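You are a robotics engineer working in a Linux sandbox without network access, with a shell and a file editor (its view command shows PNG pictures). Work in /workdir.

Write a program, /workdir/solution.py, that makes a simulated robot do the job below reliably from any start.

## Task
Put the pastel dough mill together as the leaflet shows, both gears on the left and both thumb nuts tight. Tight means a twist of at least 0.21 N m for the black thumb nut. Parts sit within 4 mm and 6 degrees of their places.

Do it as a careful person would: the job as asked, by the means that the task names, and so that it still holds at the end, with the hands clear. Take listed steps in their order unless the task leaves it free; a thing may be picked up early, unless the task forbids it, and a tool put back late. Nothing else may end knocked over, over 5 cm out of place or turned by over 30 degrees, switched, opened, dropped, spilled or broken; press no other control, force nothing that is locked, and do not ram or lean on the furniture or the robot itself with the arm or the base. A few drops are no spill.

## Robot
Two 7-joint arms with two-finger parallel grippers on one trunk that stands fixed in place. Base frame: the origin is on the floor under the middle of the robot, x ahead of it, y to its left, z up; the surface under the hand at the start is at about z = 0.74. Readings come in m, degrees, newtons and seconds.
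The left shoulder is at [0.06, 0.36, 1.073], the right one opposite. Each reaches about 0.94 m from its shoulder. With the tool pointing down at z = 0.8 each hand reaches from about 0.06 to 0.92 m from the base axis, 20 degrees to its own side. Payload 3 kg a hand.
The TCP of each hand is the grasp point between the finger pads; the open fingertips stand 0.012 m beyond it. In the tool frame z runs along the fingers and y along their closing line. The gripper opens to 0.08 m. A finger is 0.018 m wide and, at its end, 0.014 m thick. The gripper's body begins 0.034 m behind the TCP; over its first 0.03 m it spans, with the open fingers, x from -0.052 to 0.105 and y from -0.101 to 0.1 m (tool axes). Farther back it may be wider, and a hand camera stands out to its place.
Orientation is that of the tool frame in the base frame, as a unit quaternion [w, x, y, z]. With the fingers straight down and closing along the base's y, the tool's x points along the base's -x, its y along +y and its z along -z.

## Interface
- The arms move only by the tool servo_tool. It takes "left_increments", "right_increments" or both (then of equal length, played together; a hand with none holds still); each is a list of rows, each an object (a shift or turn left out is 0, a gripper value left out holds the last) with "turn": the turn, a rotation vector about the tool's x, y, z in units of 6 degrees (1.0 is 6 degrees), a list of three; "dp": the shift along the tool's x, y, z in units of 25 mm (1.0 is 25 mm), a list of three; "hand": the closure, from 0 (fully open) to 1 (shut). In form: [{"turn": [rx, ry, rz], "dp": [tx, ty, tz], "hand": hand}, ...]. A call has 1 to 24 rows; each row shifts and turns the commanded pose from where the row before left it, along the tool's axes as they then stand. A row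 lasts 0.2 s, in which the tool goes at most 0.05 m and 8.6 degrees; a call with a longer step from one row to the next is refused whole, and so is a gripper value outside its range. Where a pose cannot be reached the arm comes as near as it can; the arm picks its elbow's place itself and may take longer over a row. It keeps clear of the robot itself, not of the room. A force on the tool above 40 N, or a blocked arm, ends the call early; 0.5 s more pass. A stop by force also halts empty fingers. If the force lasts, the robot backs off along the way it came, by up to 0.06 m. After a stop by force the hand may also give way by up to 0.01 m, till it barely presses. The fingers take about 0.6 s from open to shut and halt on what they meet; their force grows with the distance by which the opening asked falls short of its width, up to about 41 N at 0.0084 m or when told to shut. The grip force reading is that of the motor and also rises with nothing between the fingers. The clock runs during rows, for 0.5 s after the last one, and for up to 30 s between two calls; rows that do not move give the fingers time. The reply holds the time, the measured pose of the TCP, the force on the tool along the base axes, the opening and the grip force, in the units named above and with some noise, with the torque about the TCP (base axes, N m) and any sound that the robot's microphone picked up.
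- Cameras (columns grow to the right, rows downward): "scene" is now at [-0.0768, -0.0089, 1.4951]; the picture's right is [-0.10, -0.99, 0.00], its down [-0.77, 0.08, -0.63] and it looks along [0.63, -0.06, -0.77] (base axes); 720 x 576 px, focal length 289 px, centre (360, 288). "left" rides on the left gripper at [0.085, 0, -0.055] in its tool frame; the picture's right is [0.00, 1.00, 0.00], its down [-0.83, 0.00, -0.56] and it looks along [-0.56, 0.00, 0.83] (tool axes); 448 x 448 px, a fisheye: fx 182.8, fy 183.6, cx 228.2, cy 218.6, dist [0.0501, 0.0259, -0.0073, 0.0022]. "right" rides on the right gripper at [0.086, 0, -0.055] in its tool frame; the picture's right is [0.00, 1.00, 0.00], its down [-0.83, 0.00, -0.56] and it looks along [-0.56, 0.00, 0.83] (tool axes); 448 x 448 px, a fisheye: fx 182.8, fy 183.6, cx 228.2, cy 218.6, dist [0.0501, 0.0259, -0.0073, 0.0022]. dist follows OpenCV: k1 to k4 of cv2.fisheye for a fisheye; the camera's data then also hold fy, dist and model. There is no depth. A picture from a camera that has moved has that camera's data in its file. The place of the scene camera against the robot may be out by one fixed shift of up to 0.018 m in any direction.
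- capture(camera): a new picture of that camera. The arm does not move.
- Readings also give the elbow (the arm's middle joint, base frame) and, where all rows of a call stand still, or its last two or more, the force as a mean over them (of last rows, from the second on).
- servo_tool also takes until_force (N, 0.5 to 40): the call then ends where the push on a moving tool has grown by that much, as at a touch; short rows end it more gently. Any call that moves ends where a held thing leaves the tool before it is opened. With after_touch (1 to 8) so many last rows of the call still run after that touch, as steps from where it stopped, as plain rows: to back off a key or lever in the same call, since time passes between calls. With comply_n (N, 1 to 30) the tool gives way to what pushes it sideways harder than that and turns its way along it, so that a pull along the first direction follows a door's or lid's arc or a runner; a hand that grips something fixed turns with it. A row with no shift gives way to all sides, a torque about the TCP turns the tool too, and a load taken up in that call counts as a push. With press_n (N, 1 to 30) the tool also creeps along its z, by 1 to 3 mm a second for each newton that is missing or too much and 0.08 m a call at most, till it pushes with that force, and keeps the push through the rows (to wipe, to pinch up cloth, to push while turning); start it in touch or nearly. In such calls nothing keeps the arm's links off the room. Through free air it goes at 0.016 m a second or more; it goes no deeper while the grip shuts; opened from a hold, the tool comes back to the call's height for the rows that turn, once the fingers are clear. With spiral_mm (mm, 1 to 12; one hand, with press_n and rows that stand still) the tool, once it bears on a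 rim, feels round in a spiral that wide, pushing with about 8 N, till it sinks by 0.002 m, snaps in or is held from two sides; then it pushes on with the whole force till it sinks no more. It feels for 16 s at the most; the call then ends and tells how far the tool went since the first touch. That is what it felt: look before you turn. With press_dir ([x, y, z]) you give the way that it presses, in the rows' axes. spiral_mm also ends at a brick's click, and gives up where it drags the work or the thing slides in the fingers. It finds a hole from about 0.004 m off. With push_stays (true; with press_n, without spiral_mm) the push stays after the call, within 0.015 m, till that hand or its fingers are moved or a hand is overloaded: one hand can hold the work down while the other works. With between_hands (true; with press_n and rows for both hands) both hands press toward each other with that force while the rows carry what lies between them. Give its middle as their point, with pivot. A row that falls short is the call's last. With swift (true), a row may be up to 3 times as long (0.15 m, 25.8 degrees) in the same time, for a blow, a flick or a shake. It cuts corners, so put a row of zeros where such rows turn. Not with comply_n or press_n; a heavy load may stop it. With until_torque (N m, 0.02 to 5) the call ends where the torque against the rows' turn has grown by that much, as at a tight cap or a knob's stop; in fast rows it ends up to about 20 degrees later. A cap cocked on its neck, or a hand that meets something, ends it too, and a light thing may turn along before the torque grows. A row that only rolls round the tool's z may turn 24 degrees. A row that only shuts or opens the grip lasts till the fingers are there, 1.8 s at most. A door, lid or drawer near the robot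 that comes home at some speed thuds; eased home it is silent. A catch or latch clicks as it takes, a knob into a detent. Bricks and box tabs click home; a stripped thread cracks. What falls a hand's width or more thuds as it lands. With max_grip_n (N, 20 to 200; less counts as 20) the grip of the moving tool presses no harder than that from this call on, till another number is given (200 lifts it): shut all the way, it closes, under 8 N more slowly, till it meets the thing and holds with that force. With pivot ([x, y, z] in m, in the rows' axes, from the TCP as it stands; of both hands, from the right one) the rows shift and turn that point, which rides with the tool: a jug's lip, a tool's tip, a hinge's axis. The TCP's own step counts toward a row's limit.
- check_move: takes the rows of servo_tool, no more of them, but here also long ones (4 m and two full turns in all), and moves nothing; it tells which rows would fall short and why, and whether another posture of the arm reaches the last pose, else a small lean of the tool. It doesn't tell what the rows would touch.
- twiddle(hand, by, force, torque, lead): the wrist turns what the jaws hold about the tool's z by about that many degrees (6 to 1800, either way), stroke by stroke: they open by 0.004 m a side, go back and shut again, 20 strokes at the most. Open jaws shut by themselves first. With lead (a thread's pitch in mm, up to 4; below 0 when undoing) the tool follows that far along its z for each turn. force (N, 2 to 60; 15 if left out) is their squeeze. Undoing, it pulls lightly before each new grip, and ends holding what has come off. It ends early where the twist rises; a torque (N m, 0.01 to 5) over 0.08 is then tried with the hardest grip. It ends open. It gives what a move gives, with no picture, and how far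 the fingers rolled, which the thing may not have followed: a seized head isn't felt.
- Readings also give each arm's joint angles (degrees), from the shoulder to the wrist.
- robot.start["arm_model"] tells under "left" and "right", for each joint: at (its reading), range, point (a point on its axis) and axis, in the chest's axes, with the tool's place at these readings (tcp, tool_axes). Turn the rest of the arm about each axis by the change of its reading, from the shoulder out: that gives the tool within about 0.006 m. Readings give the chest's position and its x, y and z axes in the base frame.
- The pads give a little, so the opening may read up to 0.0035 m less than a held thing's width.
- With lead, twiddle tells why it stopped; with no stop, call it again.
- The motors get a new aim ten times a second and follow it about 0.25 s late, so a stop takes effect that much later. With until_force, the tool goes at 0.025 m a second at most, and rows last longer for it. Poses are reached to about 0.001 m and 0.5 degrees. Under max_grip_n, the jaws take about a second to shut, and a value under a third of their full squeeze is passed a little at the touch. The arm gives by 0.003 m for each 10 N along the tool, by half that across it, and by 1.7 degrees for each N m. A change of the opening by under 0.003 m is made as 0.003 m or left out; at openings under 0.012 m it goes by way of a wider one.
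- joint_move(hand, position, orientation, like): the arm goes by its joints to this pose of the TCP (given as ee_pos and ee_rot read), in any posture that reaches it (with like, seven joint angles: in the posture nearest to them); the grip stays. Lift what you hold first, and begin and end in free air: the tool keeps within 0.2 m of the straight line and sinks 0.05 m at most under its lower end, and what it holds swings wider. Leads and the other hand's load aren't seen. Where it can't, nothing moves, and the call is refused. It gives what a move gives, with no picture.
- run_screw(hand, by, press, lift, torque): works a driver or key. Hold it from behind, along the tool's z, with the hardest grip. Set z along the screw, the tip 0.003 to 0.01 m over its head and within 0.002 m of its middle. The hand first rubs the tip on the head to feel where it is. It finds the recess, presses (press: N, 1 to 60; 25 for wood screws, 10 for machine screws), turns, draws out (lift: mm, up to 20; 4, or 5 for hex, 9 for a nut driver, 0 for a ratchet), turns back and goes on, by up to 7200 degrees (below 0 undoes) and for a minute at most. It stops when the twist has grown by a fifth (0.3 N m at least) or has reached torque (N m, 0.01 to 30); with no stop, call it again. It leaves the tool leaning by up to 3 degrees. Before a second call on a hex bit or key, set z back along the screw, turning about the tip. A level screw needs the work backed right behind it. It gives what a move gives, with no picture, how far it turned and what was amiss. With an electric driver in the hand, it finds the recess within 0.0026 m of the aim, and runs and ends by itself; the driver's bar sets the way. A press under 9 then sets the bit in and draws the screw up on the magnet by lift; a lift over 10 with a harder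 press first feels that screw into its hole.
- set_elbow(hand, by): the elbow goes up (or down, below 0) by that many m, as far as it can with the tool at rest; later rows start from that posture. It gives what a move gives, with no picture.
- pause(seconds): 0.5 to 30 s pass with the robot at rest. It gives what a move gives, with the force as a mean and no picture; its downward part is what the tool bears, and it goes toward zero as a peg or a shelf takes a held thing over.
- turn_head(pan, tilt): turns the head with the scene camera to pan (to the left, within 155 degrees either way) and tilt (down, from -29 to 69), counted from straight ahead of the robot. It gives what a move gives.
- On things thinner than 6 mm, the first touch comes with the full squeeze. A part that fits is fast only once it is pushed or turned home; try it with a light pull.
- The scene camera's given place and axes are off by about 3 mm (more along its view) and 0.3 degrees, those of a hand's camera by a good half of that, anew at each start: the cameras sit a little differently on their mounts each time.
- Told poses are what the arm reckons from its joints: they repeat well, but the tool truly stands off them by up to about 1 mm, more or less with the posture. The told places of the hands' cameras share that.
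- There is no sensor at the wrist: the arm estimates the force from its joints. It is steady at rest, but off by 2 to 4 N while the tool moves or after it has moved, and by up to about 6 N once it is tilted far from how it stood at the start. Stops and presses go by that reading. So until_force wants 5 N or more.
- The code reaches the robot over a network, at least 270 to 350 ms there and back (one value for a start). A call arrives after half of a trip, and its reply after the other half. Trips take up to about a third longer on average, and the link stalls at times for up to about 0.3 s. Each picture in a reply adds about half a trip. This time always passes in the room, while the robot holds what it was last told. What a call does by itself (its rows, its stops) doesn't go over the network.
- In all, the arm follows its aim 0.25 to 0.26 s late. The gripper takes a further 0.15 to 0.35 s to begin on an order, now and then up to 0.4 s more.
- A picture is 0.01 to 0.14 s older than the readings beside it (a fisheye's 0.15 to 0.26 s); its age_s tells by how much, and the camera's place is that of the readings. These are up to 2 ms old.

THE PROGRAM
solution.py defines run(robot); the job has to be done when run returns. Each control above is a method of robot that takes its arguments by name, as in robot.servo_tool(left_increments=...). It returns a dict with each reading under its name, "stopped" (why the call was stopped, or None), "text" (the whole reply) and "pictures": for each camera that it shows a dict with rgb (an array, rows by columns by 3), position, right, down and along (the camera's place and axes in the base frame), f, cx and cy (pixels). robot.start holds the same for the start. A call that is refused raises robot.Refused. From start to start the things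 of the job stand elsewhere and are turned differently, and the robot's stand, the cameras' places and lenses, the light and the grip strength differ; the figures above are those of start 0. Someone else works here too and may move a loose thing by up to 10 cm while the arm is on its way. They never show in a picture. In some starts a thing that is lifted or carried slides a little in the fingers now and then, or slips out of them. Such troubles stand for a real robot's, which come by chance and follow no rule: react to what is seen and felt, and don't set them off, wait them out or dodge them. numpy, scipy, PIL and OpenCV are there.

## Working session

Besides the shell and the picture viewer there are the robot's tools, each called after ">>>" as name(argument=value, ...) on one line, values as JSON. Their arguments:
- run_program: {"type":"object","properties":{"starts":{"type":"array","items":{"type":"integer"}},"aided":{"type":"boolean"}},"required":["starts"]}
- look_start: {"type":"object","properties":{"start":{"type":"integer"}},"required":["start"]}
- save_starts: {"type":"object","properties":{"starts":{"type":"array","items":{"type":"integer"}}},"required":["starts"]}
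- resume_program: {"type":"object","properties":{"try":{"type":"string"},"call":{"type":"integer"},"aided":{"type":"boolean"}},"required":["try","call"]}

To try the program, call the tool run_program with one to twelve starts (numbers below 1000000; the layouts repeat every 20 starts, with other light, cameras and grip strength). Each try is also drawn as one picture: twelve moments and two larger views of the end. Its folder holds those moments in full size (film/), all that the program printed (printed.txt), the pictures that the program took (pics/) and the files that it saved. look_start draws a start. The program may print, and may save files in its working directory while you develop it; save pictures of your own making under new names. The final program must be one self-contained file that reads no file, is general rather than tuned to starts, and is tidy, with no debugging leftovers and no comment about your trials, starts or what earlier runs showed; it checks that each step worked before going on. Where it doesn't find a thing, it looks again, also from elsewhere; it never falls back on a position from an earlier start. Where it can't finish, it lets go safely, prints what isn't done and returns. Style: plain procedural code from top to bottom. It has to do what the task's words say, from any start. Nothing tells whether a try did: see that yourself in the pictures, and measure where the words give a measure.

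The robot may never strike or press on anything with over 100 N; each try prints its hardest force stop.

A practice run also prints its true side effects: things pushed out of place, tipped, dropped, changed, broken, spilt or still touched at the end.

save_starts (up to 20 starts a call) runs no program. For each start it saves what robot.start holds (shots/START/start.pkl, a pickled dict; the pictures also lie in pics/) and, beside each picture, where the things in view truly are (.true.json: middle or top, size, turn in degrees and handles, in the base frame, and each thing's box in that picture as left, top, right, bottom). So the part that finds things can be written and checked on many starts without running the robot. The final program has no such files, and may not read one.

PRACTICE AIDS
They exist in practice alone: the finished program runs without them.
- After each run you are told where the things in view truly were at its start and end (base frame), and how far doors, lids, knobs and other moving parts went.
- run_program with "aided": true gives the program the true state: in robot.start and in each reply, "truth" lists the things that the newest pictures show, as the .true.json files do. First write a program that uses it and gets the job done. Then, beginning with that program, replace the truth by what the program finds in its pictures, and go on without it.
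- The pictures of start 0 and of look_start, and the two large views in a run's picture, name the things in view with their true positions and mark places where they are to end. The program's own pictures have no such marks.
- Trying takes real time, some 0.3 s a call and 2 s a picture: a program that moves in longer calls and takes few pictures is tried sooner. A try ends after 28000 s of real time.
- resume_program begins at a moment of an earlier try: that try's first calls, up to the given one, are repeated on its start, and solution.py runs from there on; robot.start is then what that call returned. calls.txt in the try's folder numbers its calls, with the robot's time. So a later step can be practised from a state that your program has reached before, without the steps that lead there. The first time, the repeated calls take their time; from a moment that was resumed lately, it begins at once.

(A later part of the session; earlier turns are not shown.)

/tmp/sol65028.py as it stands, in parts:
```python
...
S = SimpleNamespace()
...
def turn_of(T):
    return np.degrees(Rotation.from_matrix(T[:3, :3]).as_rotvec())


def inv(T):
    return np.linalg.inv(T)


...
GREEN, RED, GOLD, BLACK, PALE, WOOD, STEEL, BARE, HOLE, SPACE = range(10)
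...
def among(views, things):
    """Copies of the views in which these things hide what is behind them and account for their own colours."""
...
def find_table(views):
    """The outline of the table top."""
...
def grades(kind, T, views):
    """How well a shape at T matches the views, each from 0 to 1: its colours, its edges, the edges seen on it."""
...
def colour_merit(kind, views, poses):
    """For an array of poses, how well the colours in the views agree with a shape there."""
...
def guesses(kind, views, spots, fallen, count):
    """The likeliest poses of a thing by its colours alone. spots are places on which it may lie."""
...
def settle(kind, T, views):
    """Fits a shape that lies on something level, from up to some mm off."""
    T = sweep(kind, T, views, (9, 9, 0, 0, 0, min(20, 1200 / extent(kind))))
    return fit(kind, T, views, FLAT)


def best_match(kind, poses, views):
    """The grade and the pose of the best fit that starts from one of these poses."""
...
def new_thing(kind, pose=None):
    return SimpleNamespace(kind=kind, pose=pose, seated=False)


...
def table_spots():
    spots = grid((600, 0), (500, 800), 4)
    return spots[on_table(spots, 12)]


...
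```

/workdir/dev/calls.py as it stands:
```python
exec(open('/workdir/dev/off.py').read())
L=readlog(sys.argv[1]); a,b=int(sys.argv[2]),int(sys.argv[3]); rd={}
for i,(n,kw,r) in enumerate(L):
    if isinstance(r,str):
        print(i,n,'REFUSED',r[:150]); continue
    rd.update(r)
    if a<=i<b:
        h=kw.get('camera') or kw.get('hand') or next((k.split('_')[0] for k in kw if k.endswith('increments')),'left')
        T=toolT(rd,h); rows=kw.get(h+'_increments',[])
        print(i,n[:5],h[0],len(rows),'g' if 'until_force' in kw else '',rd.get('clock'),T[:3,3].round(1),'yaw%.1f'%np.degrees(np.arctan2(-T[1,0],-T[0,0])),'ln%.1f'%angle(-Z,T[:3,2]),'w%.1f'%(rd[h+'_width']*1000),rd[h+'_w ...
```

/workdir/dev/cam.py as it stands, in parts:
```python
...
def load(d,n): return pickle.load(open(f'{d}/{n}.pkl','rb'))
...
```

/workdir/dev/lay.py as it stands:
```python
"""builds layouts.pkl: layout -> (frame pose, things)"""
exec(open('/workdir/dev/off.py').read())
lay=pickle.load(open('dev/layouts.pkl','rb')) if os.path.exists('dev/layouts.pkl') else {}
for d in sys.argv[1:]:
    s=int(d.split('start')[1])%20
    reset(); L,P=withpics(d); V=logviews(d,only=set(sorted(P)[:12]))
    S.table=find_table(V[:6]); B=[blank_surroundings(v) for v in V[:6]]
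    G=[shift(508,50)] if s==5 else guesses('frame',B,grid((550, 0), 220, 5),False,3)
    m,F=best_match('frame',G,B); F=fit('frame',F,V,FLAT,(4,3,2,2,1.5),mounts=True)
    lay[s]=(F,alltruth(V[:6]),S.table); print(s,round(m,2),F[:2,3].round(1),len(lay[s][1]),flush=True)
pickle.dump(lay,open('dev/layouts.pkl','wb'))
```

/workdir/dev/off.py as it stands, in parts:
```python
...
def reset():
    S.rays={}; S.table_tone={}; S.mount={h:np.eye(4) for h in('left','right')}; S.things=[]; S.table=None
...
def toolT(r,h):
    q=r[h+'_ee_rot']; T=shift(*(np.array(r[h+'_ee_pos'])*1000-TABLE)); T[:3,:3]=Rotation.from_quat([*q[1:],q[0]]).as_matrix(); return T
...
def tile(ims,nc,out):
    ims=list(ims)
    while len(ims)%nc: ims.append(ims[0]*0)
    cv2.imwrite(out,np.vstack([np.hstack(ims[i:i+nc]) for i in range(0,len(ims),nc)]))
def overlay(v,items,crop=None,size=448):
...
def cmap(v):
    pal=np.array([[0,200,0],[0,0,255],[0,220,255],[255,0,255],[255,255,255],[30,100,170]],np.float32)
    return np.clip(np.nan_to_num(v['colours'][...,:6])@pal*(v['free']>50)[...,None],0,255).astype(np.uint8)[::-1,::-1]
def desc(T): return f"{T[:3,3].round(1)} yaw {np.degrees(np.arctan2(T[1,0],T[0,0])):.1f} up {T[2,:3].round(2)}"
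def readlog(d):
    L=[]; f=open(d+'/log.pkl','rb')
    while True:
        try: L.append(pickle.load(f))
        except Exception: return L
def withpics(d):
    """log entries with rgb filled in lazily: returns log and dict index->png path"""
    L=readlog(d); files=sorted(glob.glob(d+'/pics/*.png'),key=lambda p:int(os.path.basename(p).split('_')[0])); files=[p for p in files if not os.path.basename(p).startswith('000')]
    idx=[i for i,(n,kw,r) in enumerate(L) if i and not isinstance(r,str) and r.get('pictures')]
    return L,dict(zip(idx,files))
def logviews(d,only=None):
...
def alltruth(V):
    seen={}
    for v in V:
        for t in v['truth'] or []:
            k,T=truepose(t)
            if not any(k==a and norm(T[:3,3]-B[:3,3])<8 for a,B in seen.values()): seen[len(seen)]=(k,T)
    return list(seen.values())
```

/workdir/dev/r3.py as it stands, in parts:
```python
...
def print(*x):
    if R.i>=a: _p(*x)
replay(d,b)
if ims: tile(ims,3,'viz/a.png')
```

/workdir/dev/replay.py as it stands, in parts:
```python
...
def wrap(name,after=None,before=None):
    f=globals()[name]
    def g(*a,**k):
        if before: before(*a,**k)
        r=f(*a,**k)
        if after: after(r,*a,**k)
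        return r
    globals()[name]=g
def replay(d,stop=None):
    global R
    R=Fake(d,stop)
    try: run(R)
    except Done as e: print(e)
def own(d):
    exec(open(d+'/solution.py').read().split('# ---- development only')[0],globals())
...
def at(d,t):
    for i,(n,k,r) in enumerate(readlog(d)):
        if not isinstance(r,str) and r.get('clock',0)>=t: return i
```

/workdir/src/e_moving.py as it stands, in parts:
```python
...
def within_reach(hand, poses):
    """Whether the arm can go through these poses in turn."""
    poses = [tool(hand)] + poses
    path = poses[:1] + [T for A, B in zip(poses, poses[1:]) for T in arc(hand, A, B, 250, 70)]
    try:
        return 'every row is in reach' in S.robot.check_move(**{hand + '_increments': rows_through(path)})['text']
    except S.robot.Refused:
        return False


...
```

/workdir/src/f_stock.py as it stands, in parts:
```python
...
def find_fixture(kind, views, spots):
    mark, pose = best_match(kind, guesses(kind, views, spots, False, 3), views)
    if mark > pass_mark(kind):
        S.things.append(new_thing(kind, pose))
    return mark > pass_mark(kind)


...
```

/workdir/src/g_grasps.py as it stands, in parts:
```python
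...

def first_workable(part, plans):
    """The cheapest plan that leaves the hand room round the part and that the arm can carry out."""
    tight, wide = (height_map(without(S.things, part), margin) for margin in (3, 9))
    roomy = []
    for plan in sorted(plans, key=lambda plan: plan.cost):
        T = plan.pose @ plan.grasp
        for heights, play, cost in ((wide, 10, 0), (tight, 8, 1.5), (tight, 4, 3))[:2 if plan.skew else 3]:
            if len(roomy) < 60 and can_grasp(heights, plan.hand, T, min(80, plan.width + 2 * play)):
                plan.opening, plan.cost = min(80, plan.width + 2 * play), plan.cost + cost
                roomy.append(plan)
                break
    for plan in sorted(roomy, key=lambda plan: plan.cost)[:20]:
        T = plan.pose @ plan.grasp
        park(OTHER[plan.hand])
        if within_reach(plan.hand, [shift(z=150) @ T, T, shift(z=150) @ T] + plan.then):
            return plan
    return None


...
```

>>> run_program(starts=[20,21,23,25,28,32,33,35,36,37,38,39], aided=true)

```text
start 20: the program ran to its end; ended at 1057 s after 390 calls; force stops 0; side effects: none; picture: runs/013_start20/film.png
truly, at the start (base frame, m): flour pan middle [0.372, 0.304, 0.751], turned -85.0 degrees; bottom bearing middle [0.49, 0.195, 0.751], turned 35.0 degrees; bottom bearing middle [0.546, 0.167, 0.751], turned 28.0 degrees; hand wheel roller middle [0.667, -0.099, 0.769], turned 97.0 degrees; spacer block middle [0.401, 0.182, 0.761], turned -156.0 degrees; spacer block middle [0.521, 0.374, 0.761], turned -116.0 degrees; plain roller middle [0.471, -0.294, 0.78], turned -78.0 degrees; top bearing middle [0.632, 0.18, 0.761], turned -107.0 degrees; top bearing middle [0.599, 0.286, 0.761], turned 8.0 degrees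; top plate middle [0.429, -0.052, 0.758], turned -91.0 degrees; black thumb nut middle [0.391, -0.19, 0.752], turned -162.0 degrees; black thumb nut middle [0.369, -0.409, 0.752], turned -163.0 degrees; roller rest middle [0.512, -0.293, 0.761], turned -78.0 degrees; leaflet middle [0.797, 0.286, 0.873], turned -94.0 degrees; wooden rest middle [0.429, -0.052, 0.747], turned -91.0 degrees
truly, at the end (base frame, m): flour pan middle [0.557, -0.049, 0.759], turned -90.0 degrees; hand wheel roller middle [0.558, -0.066, 0.802], turned -90.0 degrees; spacer block middle [0.558, 0.026, 0.823], turned 90.0 degrees; spacer block middle [0.558, -0.124, 0.823], turned -90.0 degrees; plain roller middle [0.558, -0.041, 0.844], turned -90.0 degrees; top bearing middle [0.558, 0.026, 0.865], turned 90.0 degrees; top bearing middle [0.558, -0.125, 0.865], turned -89.0 degrees; top plate middle [0.557, -0.05, 0.872], turned -90.0 degrees; black thumb nut middle [0.536, 0.025, 0.888], turned 9.0 degrees; black thumb nut middle [0.58, -0.125, 0.888], turned 123.0 degrees
The mill is together.
real 1109 cpu 48

start 21: the program ran to its end; ended at 1150 s after 423 calls; force stops 0; side effects: none; picture: runs/013_start21/film.png
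truly, at the start (base frame, m): flour pan middle [0.596, 0.276, 0.751], turned 98.0 degrees; bottom bearing middle [0.427, 0.25, 0.751], turned -124.0 degrees; bottom bearing middle [0.559, 0.124, 0.751], turned -72.0 degrees; hand wheel roller middle [0.747, -0.181, 0.769], turned 59.0 degrees; spacer block middle [0.724, -0.015, 0.761], turned -142.0 degrees; spacer block middle [0.618, 0.157, 0.761], turned 93.0 degrees; plain roller middle [0.543, -0.357, 0.78], turned -89.0 degrees; top bearing middle [0.516, 0.411, 0.761], turned 142.0 degrees; top bearing middle [0.5, 0.221, 0.761], turned 77.0 degrees; top plate middle [0.453, -0.076, 0.758], turned -84.0 degrees; black thumb nut middle [0.475, -0.219, 0.752], turned 86.0 degrees; black thumb nut middle [0.48, -0.31, 0.752], turned -69.0 degrees; roller rest middle [0.583, -0.363, 0.761], turned -89.0 degrees; wooden rest middle [0.453, -0.076, 0.747], turned -84.0 degrees; leaflet middle [0.955, 0.196, 0.873], turned -89.0 degrees
truly, at the end (base frame, m): flour pan middle [0.607, -0.051, 0.759], turned 90.0 degrees; bottom bearing middle [0.608, 0.025, 0.791], turned -90.0 degrees; hand wheel roller middle [0.608, -0.069, 0.802], turned -90.0 degrees; spacer block middle [0.608, 0.026, 0.823], turned 90.0 degrees; spacer block middle [0.608, -0.125, 0.823], turned -90.0 degrees; plain roller middle [0.608, -0.044, 0.844], turned -90.0 degrees; top bearing middle [0.608, -0.125, 0.865], turned 90.0 degrees; top bearing middle [0.608, 0.025, 0.865], turned -90.0 degrees; top plate middle [0.609, -0.05, 0.872], turned -90.0 degrees; black thumb nut middle [0.586, 0.025, 0.888], turned -56.0 degrees; black thumb nut middle [0.63, -0.125, 0.888], turned 112.0 degrees
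The mill is together.
real 1169 cpu 61

start 23: the program ran to its end; ended at 1211 s after 449 calls; force stops 0; side effects: none; picture: runs/013_start23/film.png
truly, at the start (base frame, m): flour pan middle [0.501, 0.368, 0.751], turned -82.0 degrees; bottom bearing middle [0.592, -0.118, 0.751], turned 179.0 degrees; bottom bearing middle [0.62, 0.282, 0.751], turned -67.0 degrees; hand wheel roller middle [0.609, -0.281, 0.777], turned 58.0 degrees; spacer block middle [0.33, 0.171, 0.761], turned -118.0 degrees; spacer block middle [0.511, 0.202, 0.761], turned 177.0 degrees; plain roller middle [0.453, -0.273, 0.78], turned -89.0 degrees; top bearing middle [0.652, -0.06, 0.761], turned 80.0 degrees; top bearing middle [0.437, 0.255, 0.761], turned 25.0 degrees; top plate middle [0.377, 0.039, 0.758], turned -81.0 degrees; black thumb nut middle [0.347, -0.161, 0.752], turned -141.0 degrees; black thumb nut middle [0.384, -0.284, 0.752], turned -55.0 degrees; roller rest middle [0.493, -0.279, 0.761], turned -89.0 degrees; leaflet middle [0.802, 0.208, 0.873], turned -91.0 degrees; wooden rest middle [0.377, 0.039, 0.747], turned -81.0 degrees
truly, at the end (base frame, m): flour pan middle [0.508, 0.0, 0.759], turned -90.0 degrees; hand wheel roller middle [0.509, -0.018, 0.802], turned -90.0 degrees; spacer block middle [0.508, -0.075, 0.823], turned -90.0 degrees; spacer block middle [0.508, 0.075, 0.823], turned -90.0 degrees; plain roller middle [0.509, 0.007, 0.844], turned -90.0 degrees; top bearing middle [0.508, -0.075, 0.865], turned -90.0 degrees; top bearing middle [0.508, 0.075, 0.865], turned -91.0 degrees; top plate middle [0.509, -0.001, 0.872], turned -90.0 degrees; black thumb nut middle [0.486, 0.075, 0.888], turned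 41.0 degrees; black thumb nut middle [0.53, -0.075, 0.888], turned 128.0 degrees
The mill is together.
real 1217 cpu 67

start 25: the program ran to its end; ended at 1561 s after 673 calls; force stops 0; side effects: none; picture: runs/013_start25/film.png
truly, at the start (base frame, m): flour pan middle [0.5, 0.249, 0.751], turned 178.0 degrees; bottom bearing middle [0.399, 0.362, 0.751], turned 27.0 degrees; bottom bearing middle [0.526, 0.449, 0.751], turned 129.0 degrees; hand wheel roller middle [0.626, -0.039, 0.769], turned 41.0 degrees; spacer block middle [0.342, 0.372, 0.761], turned -20.0 degrees; spacer block middle [0.367, 0.184, 0.761], turned -80.0 degrees; plain roller middle [0.403, -0.244, 0.78], turned -83.0 degrees; top bearing middle [0.382, 0.236, 0.761], turned -131.0 degrees; top bearing middle [0.64, 0.285, 0.761], turned 27.0 degrees; top plate middle [0.367, 0.035, 0.758], turned -91.0 degrees; black thumb nut middle [0.291, -0.085, 0.752], turned 3.0 degrees; black thumb nut middle [0.31, -0.162, 0.752], turned -60.0 degrees; leaflet middle [0.824, 0.336, 0.873], turned -101.0 degrees; roller rest middle [0.444, -0.246, 0.761], turned -83.0 degrees; wooden rest middle [0.367, 0.035, 0.747], turned -91.0 degrees
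truly, at the end (base frame, m): flour pan middle [0.508, 0.051, 0.759], turned 90.0 degrees; hand wheel roller middle [0.509, 0.032, 0.802], turned -90.0 degrees; spacer block middle [0.508, -0.025, 0.823], turned 90.0 degrees; spacer block middle [0.508, 0.125, 0.823], turned 90.0 degrees; plain roller middle [0.508, 0.058, 0.844], turned -90.0 degrees; top bearing middle [0.508, -0.025, 0.865], turned 90.0 degrees; top bearing middle [0.508, 0.125, 0.865], turned 91.0 degrees; top plate middle [0.509, 0.05, 0.872], turned -90.0 degrees; black thumb nut middle [0.486, 0.125, 0.888], turned -132.0 degrees; black thumb nut middle [0.53, -0.025, 0.888], turned 137.0 degrees
487 s: the spacer block does not go into its seat
640 s: the spacer block does not go into its seat
679 s: the spacer block has turned in the fingers
718 s: the spacer block has turned in the fingers
874 s: the top bearing slipped out of the fingers
922 s: the top bearing has turned in the fingers
The mill is together.
real 1583 cpu 69

start 28: the program ran to its end; ended at 1250 s after 480 calls; force stops 0; side effects: none; picture: runs/013_start28/film.png
truly, at the start (base frame, m): flour pan middle [0.736, 0.403, 0.751], turned -37.0 degrees; bottom bearing middle [0.616, 0.481, 0.751], turned 93.0 degrees; bottom bearing middle [0.738, -0.03, 0.751], turned 34.0 degrees; hand wheel roller middle [0.712, -0.195, 0.78], turned -83.0 degrees; spacer block middle [0.411, 0.235, 0.761], turned 51.0 degrees; spacer block middle [0.59, 0.225, 0.761], turned -147.0 degrees; plain roller middle [0.629, -0.182, 0.78], turned -83.0 degrees; top bearing middle [0.66, 0.228, 0.761], turned -53.0 degrees; top bearing middle [0.427, 0.334, 0.761], turned -80.0 degrees; top plate middle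 [0.439, 0.024, 0.758], turned -80.0 degrees; black thumb nut middle [0.511, -0.149, 0.752], turned 81.0 degrees; black thumb nut middle [0.458, -0.239, 0.752], turned 72.0 degrees; roller rest middle [0.67, -0.184, 0.761], turned -83.0 degrees; wooden rest middle [0.439, 0.024, 0.747], turned -80.0 degrees
truly, at the end (base frame, m): flour pan middle [0.609, 0.05, 0.759], turned -91.0 degrees; hand wheel roller middle [0.608, 0.032, 0.802], turned -90.0 degrees; spacer block middle [0.608, -0.025, 0.823], turned -90.0 degrees; spacer block middle [0.608, 0.125, 0.823], turned 90.0 degrees; plain roller middle [0.609, 0.055, 0.844], turned -90.0 degrees; top bearing middle [0.608, 0.125, 0.865], turned -90.0 degrees; top bearing middle [0.608, -0.025, 0.865], turned -89.0 degrees; top plate middle [0.608, 0.05, 0.872], turned -90.0 degrees; black thumb nut middle [0.586, 0.125, 0.888], turned 6.0 degrees; black thumb nut middle [0.63, -0.025, 0.888], turned 62.0 degrees
166 s: the bottom bearing slipped out of the fingers
333 s: the bottom bearing slipped out of the fingers
The mill is together.
real 1265 cpu 64

start 32: the program ran to its end; ended at 890 s after 393 calls; force stops 0; side effects: none; picture: runs/013_start32/film.png
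truly, at the start (base frame, m): flour pan middle [0.46, 0.236, 0.751], turned 28.0 degrees; bottom bearing middle [0.484, 0.141, 0.751], turned -35.0 degrees; bottom bearing middle [0.338, 0.105, 0.751], turned -53.0 degrees; hand wheel roller middle [0.677, -0.348, 0.769], turned 66.0 degrees; spacer block middle [0.252, 0.102, 0.761], turned -43.0 degrees; spacer block middle [0.327, 0.245, 0.761], turned 24.0 degrees; plain roller middle [0.389, -0.315, 0.78], turned -91.0 degrees; top bearing middle [0.582, 0.122, 0.761], turned 91.0 degrees; top bearing middle [0.3, 0.312, 0.761], turned -81.0 degrees; top plate middle [0.287, -0.075, 0.758], turned -108.0 degrees; black thumb nut middle [0.272, -0.323, 0.752], turned 102.0 degrees; black thumb nut middle [0.317, -0.236, 0.752], turned 13.0 degrees; leaflet middle [0.766, 0.14, 0.873], turned -86.0 degrees; roller rest middle [0.429, -0.322, 0.761], turned -91.0 degrees
truly, at the end (base frame, m): flour pan middle [0.458, -0.049, 0.759], turned -90.0 degrees; hand wheel roller middle [0.458, -0.07, 0.802], turned -90.0 degrees; spacer block middle [0.458, 0.025, 0.823], turned 90.0 degrees; spacer block middle [0.458, -0.125, 0.823], turned -90.0 degrees; plain roller middle [0.458, -0.045, 0.844], turned -90.0 degrees; top bearing middle [0.458, 0.024, 0.865], turned 90.0 degrees; top bearing middle [0.458, -0.125, 0.865], turned -91.0 degrees; top plate middle [0.458, -0.05, 0.872], turned -90.0 degrees; black thumb nut middle [0.272, -0.323, 0.752], turned 102.0 degrees; black thumb nut middle [0.436, 0.025, 0.888], turned -175.0 degrees; roller rest middle [0.429, -0.322, 0.761], turned -91.0 degrees
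839 s: the left arm was held up on its way
845 s: the left arm was held up on its way
848 s: the left arm was held up on its way
852 s: the left arm was held up on its way
856 s: the left arm was held up on its way
860 s: the left arm was held up on its way
863 s: the left arm was held up on its way
867 s: the left arm was held up on its way
870 s: the left arm was held up on its way
874 s: the left arm was held up on its way
877 s: the left arm was held up on its way
881 s: the left arm was held up on its way
Not done: thumb nut
real 947 cpu 47

start 33: the program ran to its end; ended at 1240 s after 465 calls; force stops 0; side effects: none; picture: runs/013_start33/film.png
truly, at the start (base frame, m): flour pan middle [0.507, 0.357, 0.751], turned 90.0 degrees; bottom bearing middle [0.686, -0.1, 0.751], turned 62.0 degrees; bottom bearing middle [0.363, 0.146, 0.751], turned 68.0 degrees; hand wheel roller middle [0.67, -0.267, 0.769], turned 75.0 degrees; spacer block middle [0.557, 0.186, 0.761], turned 114.0 degrees; spacer block middle [0.531, 0.105, 0.761], turned 158.0 degrees; plain roller middle [0.466, -0.322, 0.78], turned -81.0 degrees; top bearing middle [0.339, 0.05, 0.761], turned 14.0 degrees; top bearing middle [0.643, 0.068, 0.761], turned 53.0 degrees; top plate middle [0.419, -0.05, 0.758], turned -100.0 degrees; black thumb nut middle [0.39, -0.355, 0.752], turned -52.0 degrees; black thumb nut middle [0.369, -0.436, 0.752], turned -137.0 degrees; roller rest middle [0.506, -0.322, 0.761], turned -81.0 degrees; leaflet middle [0.801, 0.213, 0.873], turned -92.0 degrees; wooden rest middle [0.419, -0.05, 0.747], turned -100.0 degrees
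truly, at the end (base frame, m): flour pan middle [0.558, -0.101, 0.759], turned 90.0 degrees; bottom bearing middle [0.558, -0.025, 0.791], turned -90.0 degrees; hand wheel roller middle [0.558, -0.117, 0.802], turned -90.0 degrees; spacer block middle [0.558, -0.175, 0.823], turned 90.0 degrees; spacer block middle [0.558, -0.025, 0.823], turned 90.0 degrees; plain roller middle [0.558, -0.093, 0.844], turned -90.0 degrees; top bearing middle [0.558, -0.176, 0.865], turned -90.0 degrees; top bearing middle [0.558, -0.025, 0.865], turned -90.0 degrees; top plate middle [0.558, -0.1, 0.872], turned -90.0 degrees; black thumb nut middle [0.536, -0.025, 0.888], turned 156.0 degrees; black thumb nut middle [0.58, -0.175, 0.888], turned 84.0 degrees
102 s: not everything lies where it was seen
351 s: the hand wheel roller slipped out of the fingers
730 s: the top plate slipped out of the fingers
The mill is together.
real 1205 cpu 61

start 35: the program ran to its end; ended at 1156 s after 396 calls; force stops 0; side effects: none; picture: runs/013_start35/film.png
truly, at the start (base frame, m): flour pan middle [0.559, 0.28, 0.751], turned 174.0 degrees; bottom bearing middle [0.564, 0.111, 0.751], turned 130.0 degrees; bottom bearing middle [0.425, 0.214, 0.751], turned -146.0 degrees; hand wheel roller middle [0.722, -0.333, 0.773], turned -155.0 degrees; spacer block middle [0.673, 0.204, 0.761], turned -132.0 degrees; spacer block middle [0.361, 0.284, 0.761], turned -46.0 degrees; plain roller middle [0.562, -0.374, 0.78], turned -69.0 degrees; top bearing middle [0.463, 0.116, 0.761], turned -46.0 degrees; top bearing middle [0.395, 0.126, 0.761], turned 110.0 degrees; top plate middle [0.39, -0.059, 0.758], turned -80.0 degrees; black thumb nut middle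 [0.45, -0.233, 0.752], turned -92.0 degrees; black thumb nut middle [0.432, -0.42, 0.752], turned -24.0 degrees; wooden rest middle [0.39, -0.059, 0.747], turned -80.0 degrees; roller rest middle [0.602, -0.366, 0.761], turned -69.0 degrees
truly, at the end (base frame, m): flour pan middle [0.559, -0.051, 0.759], turned 90.0 degrees; hand wheel roller middle [0.557, -0.068, 0.802], turned -90.0 degrees; spacer block middle [0.558, 0.025, 0.823], turned -90.0 degrees; spacer block middle [0.558, -0.125, 0.823], turned -90.0 degrees; plain roller middle [0.558, -0.044, 0.844], turned -90.0 degrees; top bearing middle [0.558, 0.025, 0.865], turned 90.0 degrees; top bearing middle [0.558, -0.125, 0.865], turned -91.0 degrees; top plate middle [0.557, -0.051, 0.872], turned -90.0 degrees; black thumb nut middle [0.536, 0.025, 0.888], turned 99.0 degrees; black thumb nut middle [0.58, -0.125, 0.888], turned -161.0 degrees
The mill is together.
real 1184 cpu 48

start 36: the program ran to its end; ended at 945 s after 366 calls; force stops 0; side effects: none; picture: runs/013_start36/film.png
truly, at the start (base frame, m): flour pan middle [0.577, 0.296, 0.751], turned 121.0 degrees; bottom bearing middle [0.386, 0.367, 0.751], turned -107.0 degrees; bottom bearing middle [0.449, 0.443, 0.751], turned 163.0 degrees; hand wheel roller middle [0.561, 0.051, 0.769], turned 94.0 degrees; spacer block middle [0.313, 0.28, 0.761], turned -45.0 degrees; spacer block middle [0.374, 0.285, 0.761], turned -133.0 degrees; plain roller middle [0.42, -0.243, 0.78], turned -91.0 degrees; top bearing middle [0.318, 0.23, 0.761], turned -75.0 degrees; top bearing middle [0.334, 0.436, 0.761], turned 73.0 degrees; top plate middle [0.307, 0.036, 0.758], turned -109.0 degrees; black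 thumb nut middle [0.264, -0.154, 0.752], turned 116.0 degrees; black thumb nut middle [0.304, -0.224, 0.752], turned 50.0 degrees; leaflet middle [0.756, 0.342, 0.873], turned -91.0 degrees; roller rest middle [0.46, -0.25, 0.761], turned -91.0 degrees; wooden rest middle [0.307, 0.036, 0.747], turned -109.0 degrees
truly, at the end (base frame, m): flour pan middle [0.577, 0.296, 0.751], turned 121.0 degrees; bottom bearing middle [0.386, 0.367, 0.751], turned -107.0 degrees; bottom bearing middle [0.449, 0.443, 0.751], turned 163.0 degrees; hand wheel roller middle [0.561, 0.051, 0.769], turned 94.0 degrees; spacer block middle [0.313, 0.28, 0.761], turned -45.0 degrees; spacer block middle [0.374, 0.285, 0.761], turned -133.0 degrees; plain roller middle [0.42, -0.243, 0.78], turned -91.0 degrees; top bearing middle [0.318, 0.23, 0.761], turned -75.0 degrees; top bearing middle [0.334, 0.436, 0.761], turned 73.0 degrees; top plate middle [0.307, 0.036, 0.758], turned -109.0 degrees; black thumb nut middle [0.264, -0.154, 0.752], turned 116.0 degrees; black thumb nut middle [0.304, -0.224, 0.752], turned 50.0 degrees
156 s: no flour pan can be got hold of
228 s: no flour pan can be got hold of
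299 s: no flour pan can be got hold of
370 s: no flour pan can be got hold of
441 s: no flour pan can be got hold of
512 s: no flour pan can be got hold of
583 s: no flour pan can be got hold of
653 s: no flour pan can be got hold of
724 s: no flour pan can be got hold of
795 s: no flour pan can be got hold of
866 s: no flour pan can be got hold of
938 s: no flour pan can be got hold of
Not done: flour pan, bottom bearing, bottom bearing, hand wheel roller, spacer block, spacer block, plain roller, top bearing, top bearing, top plate, thumb nut, thumb nut
real 823 cpu 60

start 37: the program ran to its end; ended at 972 s after 365 calls; force stops 0; side effects: none; picture: runs/013_start37/film.png
truly, at the start (base frame, m): flour pan middle [0.75, 0.292, 0.751], turned -98.0 degrees; bottom bearing middle [0.609, 0.272, 0.751], turned 45.0 degrees; bottom bearing middle [0.426, 0.401, 0.751], turned -132.0 degrees; hand wheel roller middle [0.845, -0.111, 0.769], turned -44.0 degrees; spacer block middle [0.495, 0.327, 0.761], turned 85.0 degrees; spacer block middle [0.6, 0.456, 0.761], turned -77.0 degrees; plain roller middle [0.538, -0.13, 0.78], turned -90.0 degrees; top bearing middle [0.439, 0.25, 0.761], turned 110.0 degrees; top bearing middle [0.56, 0.33, 0.761], turned -30.0 degrees; top plate middle [0.454, 0.1, 0.758], turned -93.0 degrees; black thumb nut middle [0.456, -0.09, 0.752], turned -114.0 degrees; black thumb nut middle [0.456, -0.265, 0.752], turned -69.0 degrees; roller rest middle [0.578, -0.136, 0.761], turned -90.0 degrees; wooden rest middle [0.454, 0.1, 0.747], turned -93.0 degrees
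truly, at the end (base frame, m): flour pan middle [0.75, 0.292, 0.751], turned -98.0 degrees; bottom bearing middle [0.609, 0.272, 0.751], turned 45.0 degrees; bottom bearing middle [0.426, 0.401, 0.751], turned -132.0 degrees; hand wheel roller middle [0.845, -0.111, 0.769], turned -44.0 degrees; spacer block middle [0.495, 0.327, 0.761], turned 85.0 degrees; spacer block middle [0.6, 0.456, 0.761], turned -77.0 degrees; plain roller middle [0.538, -0.13, 0.78], turned -90.0 degrees; top bearing middle [0.439, 0.25, 0.761], turned 110.0 degrees; top bearing middle [0.56, 0.33, 0.761], turned -30.0 degrees; top plate middle [0.454, 0.1, 0.758], turned -93.0 degrees; black thumb nut middle [0.456, -0.09, 0.752], turned -114.0 degrees; black thumb nut middle [0.456, -0.265, 0.752], turned -69.0 degrees
160 s: no flour pan can be got hold of
233 s: no flour pan can be got hold of
306 s: no flour pan can be got hold of
380 s: no flour pan can be got hold of
453 s: no flour pan can be got hold of
564 s: not everything lies where it was seen
668 s: not everything lies where it was seen
730 s: the left arm was held up on its way
789 s: the left arm was held up on its way
847 s: the left arm was held up on its way
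907 s: the left arm was held up on its way
966 s: the left arm was held up on its way
Not done: flour pan, bottom bearing, bottom bearing, hand wheel roller, spacer block, spacer block, plain roller, top bearing, top bearing, top plate, thumb nut, thumb nut
real 883 cpu 103

start 38: the program ran to its end; ended at 1592 s after 656 calls; force stops 0; side effects: none; picture: runs/013_start38/film.png
truly, at the start (base frame, m): flour pan middle [0.582, 0.177, 0.751], turned -120.0 degrees; bottom bearing middle [0.603, -0.11, 0.751], turned 123.0 degrees; bottom bearing middle [0.565, 0.002, 0.751], turned -71.0 degrees; hand wheel roller middle [0.676, -0.247, 0.769], turned -9.0 degrees; spacer block middle [0.474, 0.26, 0.761], turned 88.0 degrees; spacer block middle [0.345, 0.106, 0.761], turned 132.0 degrees; plain roller middle [0.401, -0.261, 0.78], turned -87.0 degrees; top bearing middle [0.342, 0.254, 0.761], turned 175.0 degrees; top bearing middle [0.409, 0.265, 0.761], turned -9.0 degrees; top plate middle [0.286, -0.035, 0.758], turned -110.0 degrees; black thumb nut middle [0.323, -0.254, 0.752], turned 86.0 degrees; black thumb nut middle [0.318, -0.381, 0.752], turned -91.0 degrees; leaflet middle [0.761, 0.24, 0.873], turned -93.0 degrees; roller rest middle [0.441, -0.265, 0.761], turned -87.0 degrees
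truly, at the end (base frame, m): flour pan middle [0.458, -0.05, 0.759], turned 90.0 degrees; bottom bearing middle [0.458, 0.026, 0.791], turned 90.0 degrees; hand wheel roller middle [0.458, -0.065, 0.802], turned -90.0 degrees; spacer block middle [0.458, -0.126, 0.823], turned 90.0 degrees; spacer block middle [0.458, 0.025, 0.823], turned -90.0 degrees; plain roller middle [0.458, -0.042, 0.844], turned -90.0 degrees; top bearing middle [0.458, -0.124, 0.865], turned 90.0 degrees; top bearing middle [0.458, 0.026, 0.865], turned 90.0 degrees; top plate middle [0.459, -0.049, 0.872], turned -90.0 degrees; black thumb nut middle [0.436, 0.025, 0.888], turned -83.0 degrees; black thumb nut middle [0.48, -0.125, 0.888], turned 130.0 degrees
335 s: the bottom bearing does not go into its seat
439 s: the hand wheel roller slipped out of the fingers
597 s: the fingers did not get the spacer block as planned
855 s: the top bearing has turned in the fingers
893 s: the top bearing slipped out of the fingers
935 s: the top bearing slipped out of the fingers
The mill is together.
real 1582 cpu 72

start 39: the program ran to its end; ended at 1157 s after 444 calls; force stops 0; side effects: none; picture: runs/013_start39/film.png
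truly, at the start (base frame, m): flour pan middle [0.506, 0.134, 0.751], turned 176.0 degrees; bottom bearing middle [0.296, 0.331, 0.751], turned 144.0 degrees; bottom bearing middle [0.527, 0.38, 0.751], turned -39.0 degrees; hand wheel roller middle [0.604, -0.269, 0.78], turned -113.0 degrees; spacer block middle [0.571, -0.063, 0.761], turned 72.0 degrees; spacer block middle [0.456, 0.285, 0.761], turned -73.0 degrees; plain roller middle [0.54, -0.216, 0.78], turned -113.0 degrees; top bearing middle [0.252, 0.269, 0.761], turned 88.0 degrees; top bearing middle [0.26, 0.155, 0.761], turned 18.0 degrees; top plate middle [0.306, -0.002, 0.758], turned -61.0 degrees; black thumb nut middle [0.32, -0.182, 0.752], turned 175.0 degrees; black thumb nut middle [0.255, -0.331, 0.752], turned 74.0 degrees; leaflet middle [0.737, 0.176, 0.873], turned -85.0 degrees; roller rest middle [0.574, -0.237, 0.761], turned -113.0 degrees
truly, at the end (base frame, m): flour pan middle [0.458, -0.05, 0.759], turned 90.0 degrees; hand wheel roller middle [0.457, -0.066, 0.802], turned -90.0 degrees; spacer block middle [0.458, 0.025, 0.823], turned 90.0 degrees; spacer block middle [0.458, -0.125, 0.823], turned -90.0 degrees; plain roller middle [0.458, -0.041, 0.844], turned -90.0 degrees; top bearing middle [0.458, -0.125, 0.865], turned -90.0 degrees; top bearing middle [0.458, 0.026, 0.865], turned 90.0 degrees; top plate middle [0.459, -0.049, 0.872], turned -90.0 degrees; black thumb nut middle [0.436, 0.025, 0.888], turned 0.0 degrees; black thumb nut middle [0.48, -0.125, 0.888], turned -66.0 degrees
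108 s: the hand has no room at the flour pan
The mill is together.
real 1198 cpu 71
```

```bash
cd /workdir && python3 - <<'E'
exec(open('/workdir/dev/replay.py').read())
d='runs/013_start32'; i=at(d,826); L=readlog(d); print(i)
for k in range(i,i+8):
    n,kw,r=L[k]
    if n=='servo_tool': print(k,r['clock'],toolT(r,'left')[:3,3].round(),r['left_joint angles'],r['left_elbow'],r['stopped'],[ (a,b) for a,b in r.items() if 'reach' in a or 'short' in a])
print(L[i+3][2]['text'][-600:])
print(L[0][2]['arm_model']['left'])
E
python3 dev/calls.py runs/013_start32 355 372
```

```text
342
342 828.0 [436.  25. 190.] [-4.2, 6.7, 45.7, 135.8, -7.7, 39.7, -131.8] [0.158, 0.3081, 1.3799] None []
344 832.8 [437.  25. 190.] [4.6, 5.9, 37.0, 136.0, -5.8, 39.2, -34.0] [0.154, 0.303, 1.381] None []
347 838.9 [ 258. -361.   99.] [41.5, 67.2, 53.6, 70.6, -53.5, 67.1, -22.0] [0.2489, 0.105, 1.15] None [('left hand out of reach, approached as far as the arm can', 'row 14 (row 14: the arm would meet the other arm; short by 0.012 m and 1.0 degrees)')]
348 840.3 [ 258. -361.   99.] [41.4, 67.2, 53.6, 70.7, -53.5, 67.0, -22.0] [0.2489, 0.105, 1.15] None []
349 842.9 [ 258. -362.  200.] [34.5, 75.0, 80.4, 67.8, -72.3, 86.9, -18.4] [0.268, 0.1177, 1.1411] None []
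taken
{'at': [13.42, 18.9, 6.96, 94.08, -2.43, 67.22, 20.96], 'range': [[-164.0, 164.0], [-99.0, 99.0], [-164.0, 164.0], [6.0, 174.0], [-164.0, 164.0], [-33.0, 179.0], [-209.0, 119.0]], 'point': [[0.06, 0.36, 0.0], [0.06, 0.36, 0.0], [0.1595, 0.3363, 0.299], [0.2326, 0.3085, 0.2724], [0.5942, 0.1738, 0.1994], [0.5942, 0.1738, 0.1994], [0.6763, 0.1423, 0.0923]], 'axis': [[0.0, 0.0, -1.0], [0.232, 0.9727, 0.0], [-0.315, 0.0751, -0.9461], [0.3419, 0.9389, -0.0393], [-0.8607, 0.3296, 0.388], [0.3576, 0.9339, -0.0003], [0.0009, -0.0001, 1.0]], 'slides': [False, False, False, False, False, False, False], 'tcp': [0.6762, 0.1424, -0.0077], 'tool_axes': [[-1.0, -0.0002, 0.0009], [-0.0002, 1.0, 0.0001], [-0.0009, 0.0001, -1.0]]}
355 servo l 7  848.5 [ 253.3 -366.   188.8] yaw-119.3 ln0.2 w63.4 [-0.6, -0.2, 0.5]  
356 servo l 1  849.7 [ 253.3 -366.1  188.9] yaw-119.3 ln0.2 w71.4 [-0.5, -0.3, 0.4]  
357 servo l 1  850.7 [ 253.2 -366.3  199.5] yaw-119.3 ln0.2 w71.4 [-0.9, 0.6, -1.8]  
358 check l 6  850.7 [ 253.2 -366.3  199.5] yaw-119.3 ln0.2 w71.4 [-0.9, 0.6, -1.8]  every row is in reach
359 servo l 7  852.1 [ 252.2 -367.3  190.3] yaw-119.3 ln0.2 w71.4 [-1.4, 0.0, -2.2]  
360 servo l 1  853.5 [ 252.2 -367.2  190.4] yaw-119.3 ln0.2 w79.3 [-1.7, 0.2, -2.2]  
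361 servo l 1  854.6 [ 252.  -367.1  199.7] yaw-119.3 ln0.2 w79.3 [-1.0, 1.3, -1.3]  
362 check l 6  854.6 [ 252.  -367.1  199.7] yaw-119.3 ln0.2 w79.3 [-1.0, 1.3, -1.3]  every row is in reach
363 servo l 7  856.0 [ 250.9 -368.3  193.6] yaw-119.3 ln0.2 w79.3 [-0.8, 0.1, -1.6]  
364 servo l 1  857.0 [ 251.  -368.3  193.7] yaw-119.3 ln0.2 w79.3 [-0.7, 0.2, -1.5]  
365 servo l 1  858.0 [ 251.3 -368.1  199.8] yaw-119.3 ln0.2 w79.3 [-0.8, 0.2, -1.2]  
366 check l 6  858.0 [ 251.3 -368.1  199.8] yaw-119.3 ln0.2 w79.3 [-0.8, 0.2, -1.2]  every row is in reach
367 servo l 7  859.5 [ 250.8 -368.7  194. ] yaw-119.9 ln0.2 w79.3 [-0.4, 0.9, -0.4]  
368 servo l 1  860.6 [ 250.4 -368.8  194.1] yaw-119.9 ln0.2 w79.3 [-0.9, 1.4, -0.6]  
369 servo l 1  861.6 [ 250.4 -368.7  199.5] yaw-119.9 ln0.2 w79.3 [-1.1, 1.0, -1.2]  
370 check l 6  861.6 [ 250.4 -368.7  199.5] yaw-119.9 ln0.2 w79.3 [-1.1, 1.0, -1.2]  every row is in reach
371 servo l 7  863.1 [ 249.5 -369.6  195.2] yaw-119.9 ln0.2 w79.3 [-0.6, 0.7, -0.5]  
```

```bash
cd /workdir && cat > /tmp/a.py <<'E'
exec(open('/workdir/dev/replay.py').read())
for d in ('runs/013_start36','runs/013_start37'):
    own(d)
    def b(part,plans):
        if R.i<100:
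            lf=[t for t in S.things if t.kind=='leaflet']
            print(R.i,part.kind,len(plans),desc(part.pose),'leaflet',[desc(t.pose) for t in lf],[t.kind for t in S.missing])
    def a(r,part,plans):
        if R.i<100: print('   roomy',sum(hasattr(p,'opening') for p in plans),r is not None)
    wrap('first_workable',a,b)
    replay(d,60)
    print([desc(T) for k,T in alltruth([dict(truth=r.get('truth')) for n,k,r in R.L[:40] if not isinstance(r,str)]) if k=='leaflet'])
    print(*[(i,r['text'][:300]) for i,(n,k,r) in enumerate(R.L[:60]) if n=='check_move' and not isinstance(r,str)][:3],sep='\n')
E
python3 /tmp/a.py
```

```text
156 s: no flour pan can be got hold of
end
['[659.  343.7   5. ] yaw -91.0 up [0.   0.87 0.48]']

160 s: no flour pan can be got hold of
end
['[832.1 339.1   5. ] yaw -93.0 up [0.   0.87 0.48]']
```

```bash
cd /workdir && cat > /tmp/a.py <<'E'
exec(open('/workdir/dev/replay.py').read())
ims=[]
for d in ('runs/013_start36','runs/013_start37'):
    own(d); seen=[]
    def a(r,kind,poses,views):
        if kind=='flour pan' and not seen:
            seen.append(1)
            T=[T for k,T in alltruth([dict(truth=r.get('truth')) for n,k,r in R.L[:40] if not isinstance(r,str)]) if k==kind][0]
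            print(R.i,r[0],r[1] is not None and desc(r[1]),len(poses),'true',desc(T),grades(kind,T,views),colour_merit(kind,views,T))
            print([(t.kind,desc(t.pose)) for t in S.things if t.kind=='leaflet'])
            for v in (views[0],views[1]): ims.append(overlay(v,[(t.kind,t.pose) for t in S.things if t.kind=='leaflet'],size=448)); c=cmap(v).copy(); c[np.isnan(v['colours'][::-1,::-1,PALE])]=(90,0,0); ims.append(c)
    wrap('best_match',a)
    replay(d,40)
tile(ims,4,'viz/a.png')
E
python3 /tmp/a.py
```

```text
30 0.38288122851100803 [700.3 513.5  -0.1] yaw 75.4 up [-0.  0.  1.] 3 true [577. 296.   0.] yaw 121.0 up [0. 0. 1.] [0.75 0.59 0.66] 0.7437721
[]
end
30 0.39163360651734214 [904.4 544.9  -0.2] yaw -152.1 up [0. 0. 1.] 3 true [750. 292.   0.] yaw -98.0 up [0. 0. 1.] [0.79 0.62 0.73] 0.7521353
[]
end
```

View /workdir/viz/a.png

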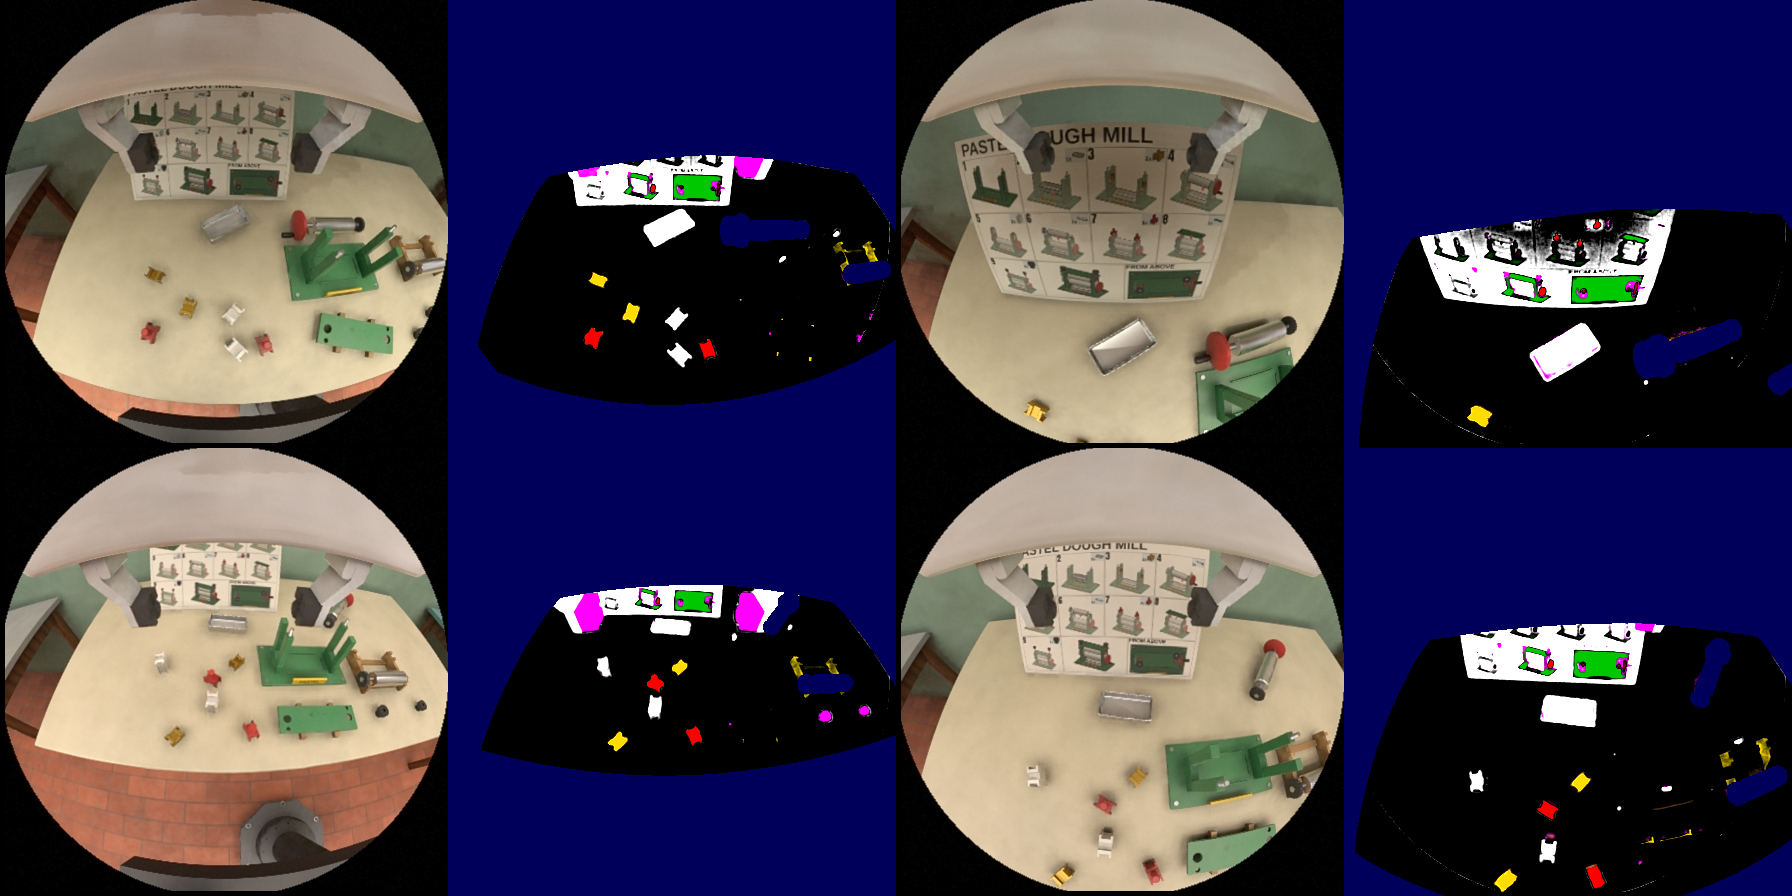

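```bash
cd /workdir && python3 dev/lay.py runs/013_start3[89] && cat > dev/f2.py <<'E'
exec(open('/workdir/dev/off.py').read())
lay=pickle.load(open('dev/layouts.pkl','rb'))
for d in sys.argv[1:]:
    reset(); L,P=withpics(d); V=logviews(d,only=set(sorted(P)[:6]))
    F,tr,_=lay[int(d.split('start')[1])%20]; S.table=find_table(V); T=[T for k,T in tr if k=='leaflet'][0]
    spots=table_spots(); B=among(V,[new_thing('frame',F)]); t0=time.time()
    G=guesses('leaflet',B,spots[spots[:,0]>F[0,3]],False,3)
    m,Q=best_match('leaflet',G,B)
    e=lambda Q: np.r_[(Q-T)[:2,3],turn_of(Q@inv(T))[2]].round()
    TT=settle('leaflet',T,B)
    print(d[-2:],'true: merit %.2f'%colour_merit('leaflet',B,T),grades('leaflet',TT,B),e(TT),'| found %.2f'%m,e(Q) if G else None,'guesses',[(e(g),round(float(colour_merit('leaflet',B,g)),2)) for g in G][:2],flush=True)
E
python3 dev/f2.py runs/013_start2* > /tmp/o1 & python3 dev/f2.py runs/013_start3* > /tmp/o2; wait; cat /tmp/o1 /tmp/o2 | sed 's/array//g'
```

```text
18 0.76 [457.7 -49.9] 15
19 0.74 [457.3 -49.5] 15
20 true: merit 0.91 [0.63 0.57 0.1 ] [ 1. -2.  0.] | found 0.52 [ 1. -2.  0.] guesses [(([ 1., -3., -1.]), 0.93)]
21 true: merit 0.88 [0.74 0.78 0.1 ] [ 0. -5.  0.] | found 0.66 [ 0. -5.  0.] guesses [(([-1., -4.,  0.]), 0.92), (([  1., -58.,   2.]), 0.66)]
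23 true: merit 0.89 [0.65 0.61 0.09] [ 3. -0.  1.] | found 0.55 [ 3. -0.  1.] guesses [(([ 1., -3.,  1.]), 0.94), (([  3., -53.,   1.]), 0.67)]
25 true: merit 0.89 [0.69 0.66 0.1 ] [-1. -3. -0.] | found 0.59 [-1. -3. -0.] guesses [(([ 1., -4., -0.]), 0.92)]
28 true: merit 0.92 [0.61 0.83 0.1 ] [-1. -3.  0.] | found 0.63 [-1. -3.  0.] guesses [(([-2., -4.,  0.]), 0.92), (([ -9., -80.,   1.]), 0.65)]
32 true: merit 0.88 [0.66 0.67 0.09] [-0. -1.  0.] | found 0.58 [-0. -1.  0.] guesses [(([ 1., -1., -0.]), 0.93)]
33 true: merit 0.94 [0.67 0.61 0.09] [-0. -0.  0.] | found 0.56 [-0. -0.  0.] guesses [(([-1., -6.,  1.]), 0.94), (([ -2., -59.,   1.]), 0.67)]
35 true: merit 0.89 [0.63 0.72 0.09] [ 1. -2.  1.] | found 0.59 [ 1. -2.  1.] guesses [(([ 1., -1., -0.]), 0.93), (([ -5., -84.,   1.]), 0.65)]
36 true: merit 0.90 [-0.09  0.56  0.08] [ 8. -4.  0.] | found 0.23 [ 7. -4.  0.] guesses [(([-1., -4.,  1.]), 0.91), (([ 3., 57., -1.]), 0.68)]
37 true: merit 0.84 [0.64 0.62 0.1 ] [-5. -4. -0.] | found 0.42 [ 4. -2.  0.] guesses [(([-6., -5., -0.]), 0.91)]
38 true: merit 0.91 [0.68 0.66 0.09] [ 2. -2. -0.] | found 0.58 [ 2. -2. -0.] guesses [(([ 2.,  2., -1.]), 0.94)]
39 true: merit 0.95 [0.71 0.66 0.09] [ 1. -2.  0.] | found 0.59 [ 1. -2.  0.] guesses [(([-1., -3.,  0.]), 0.95)]
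```

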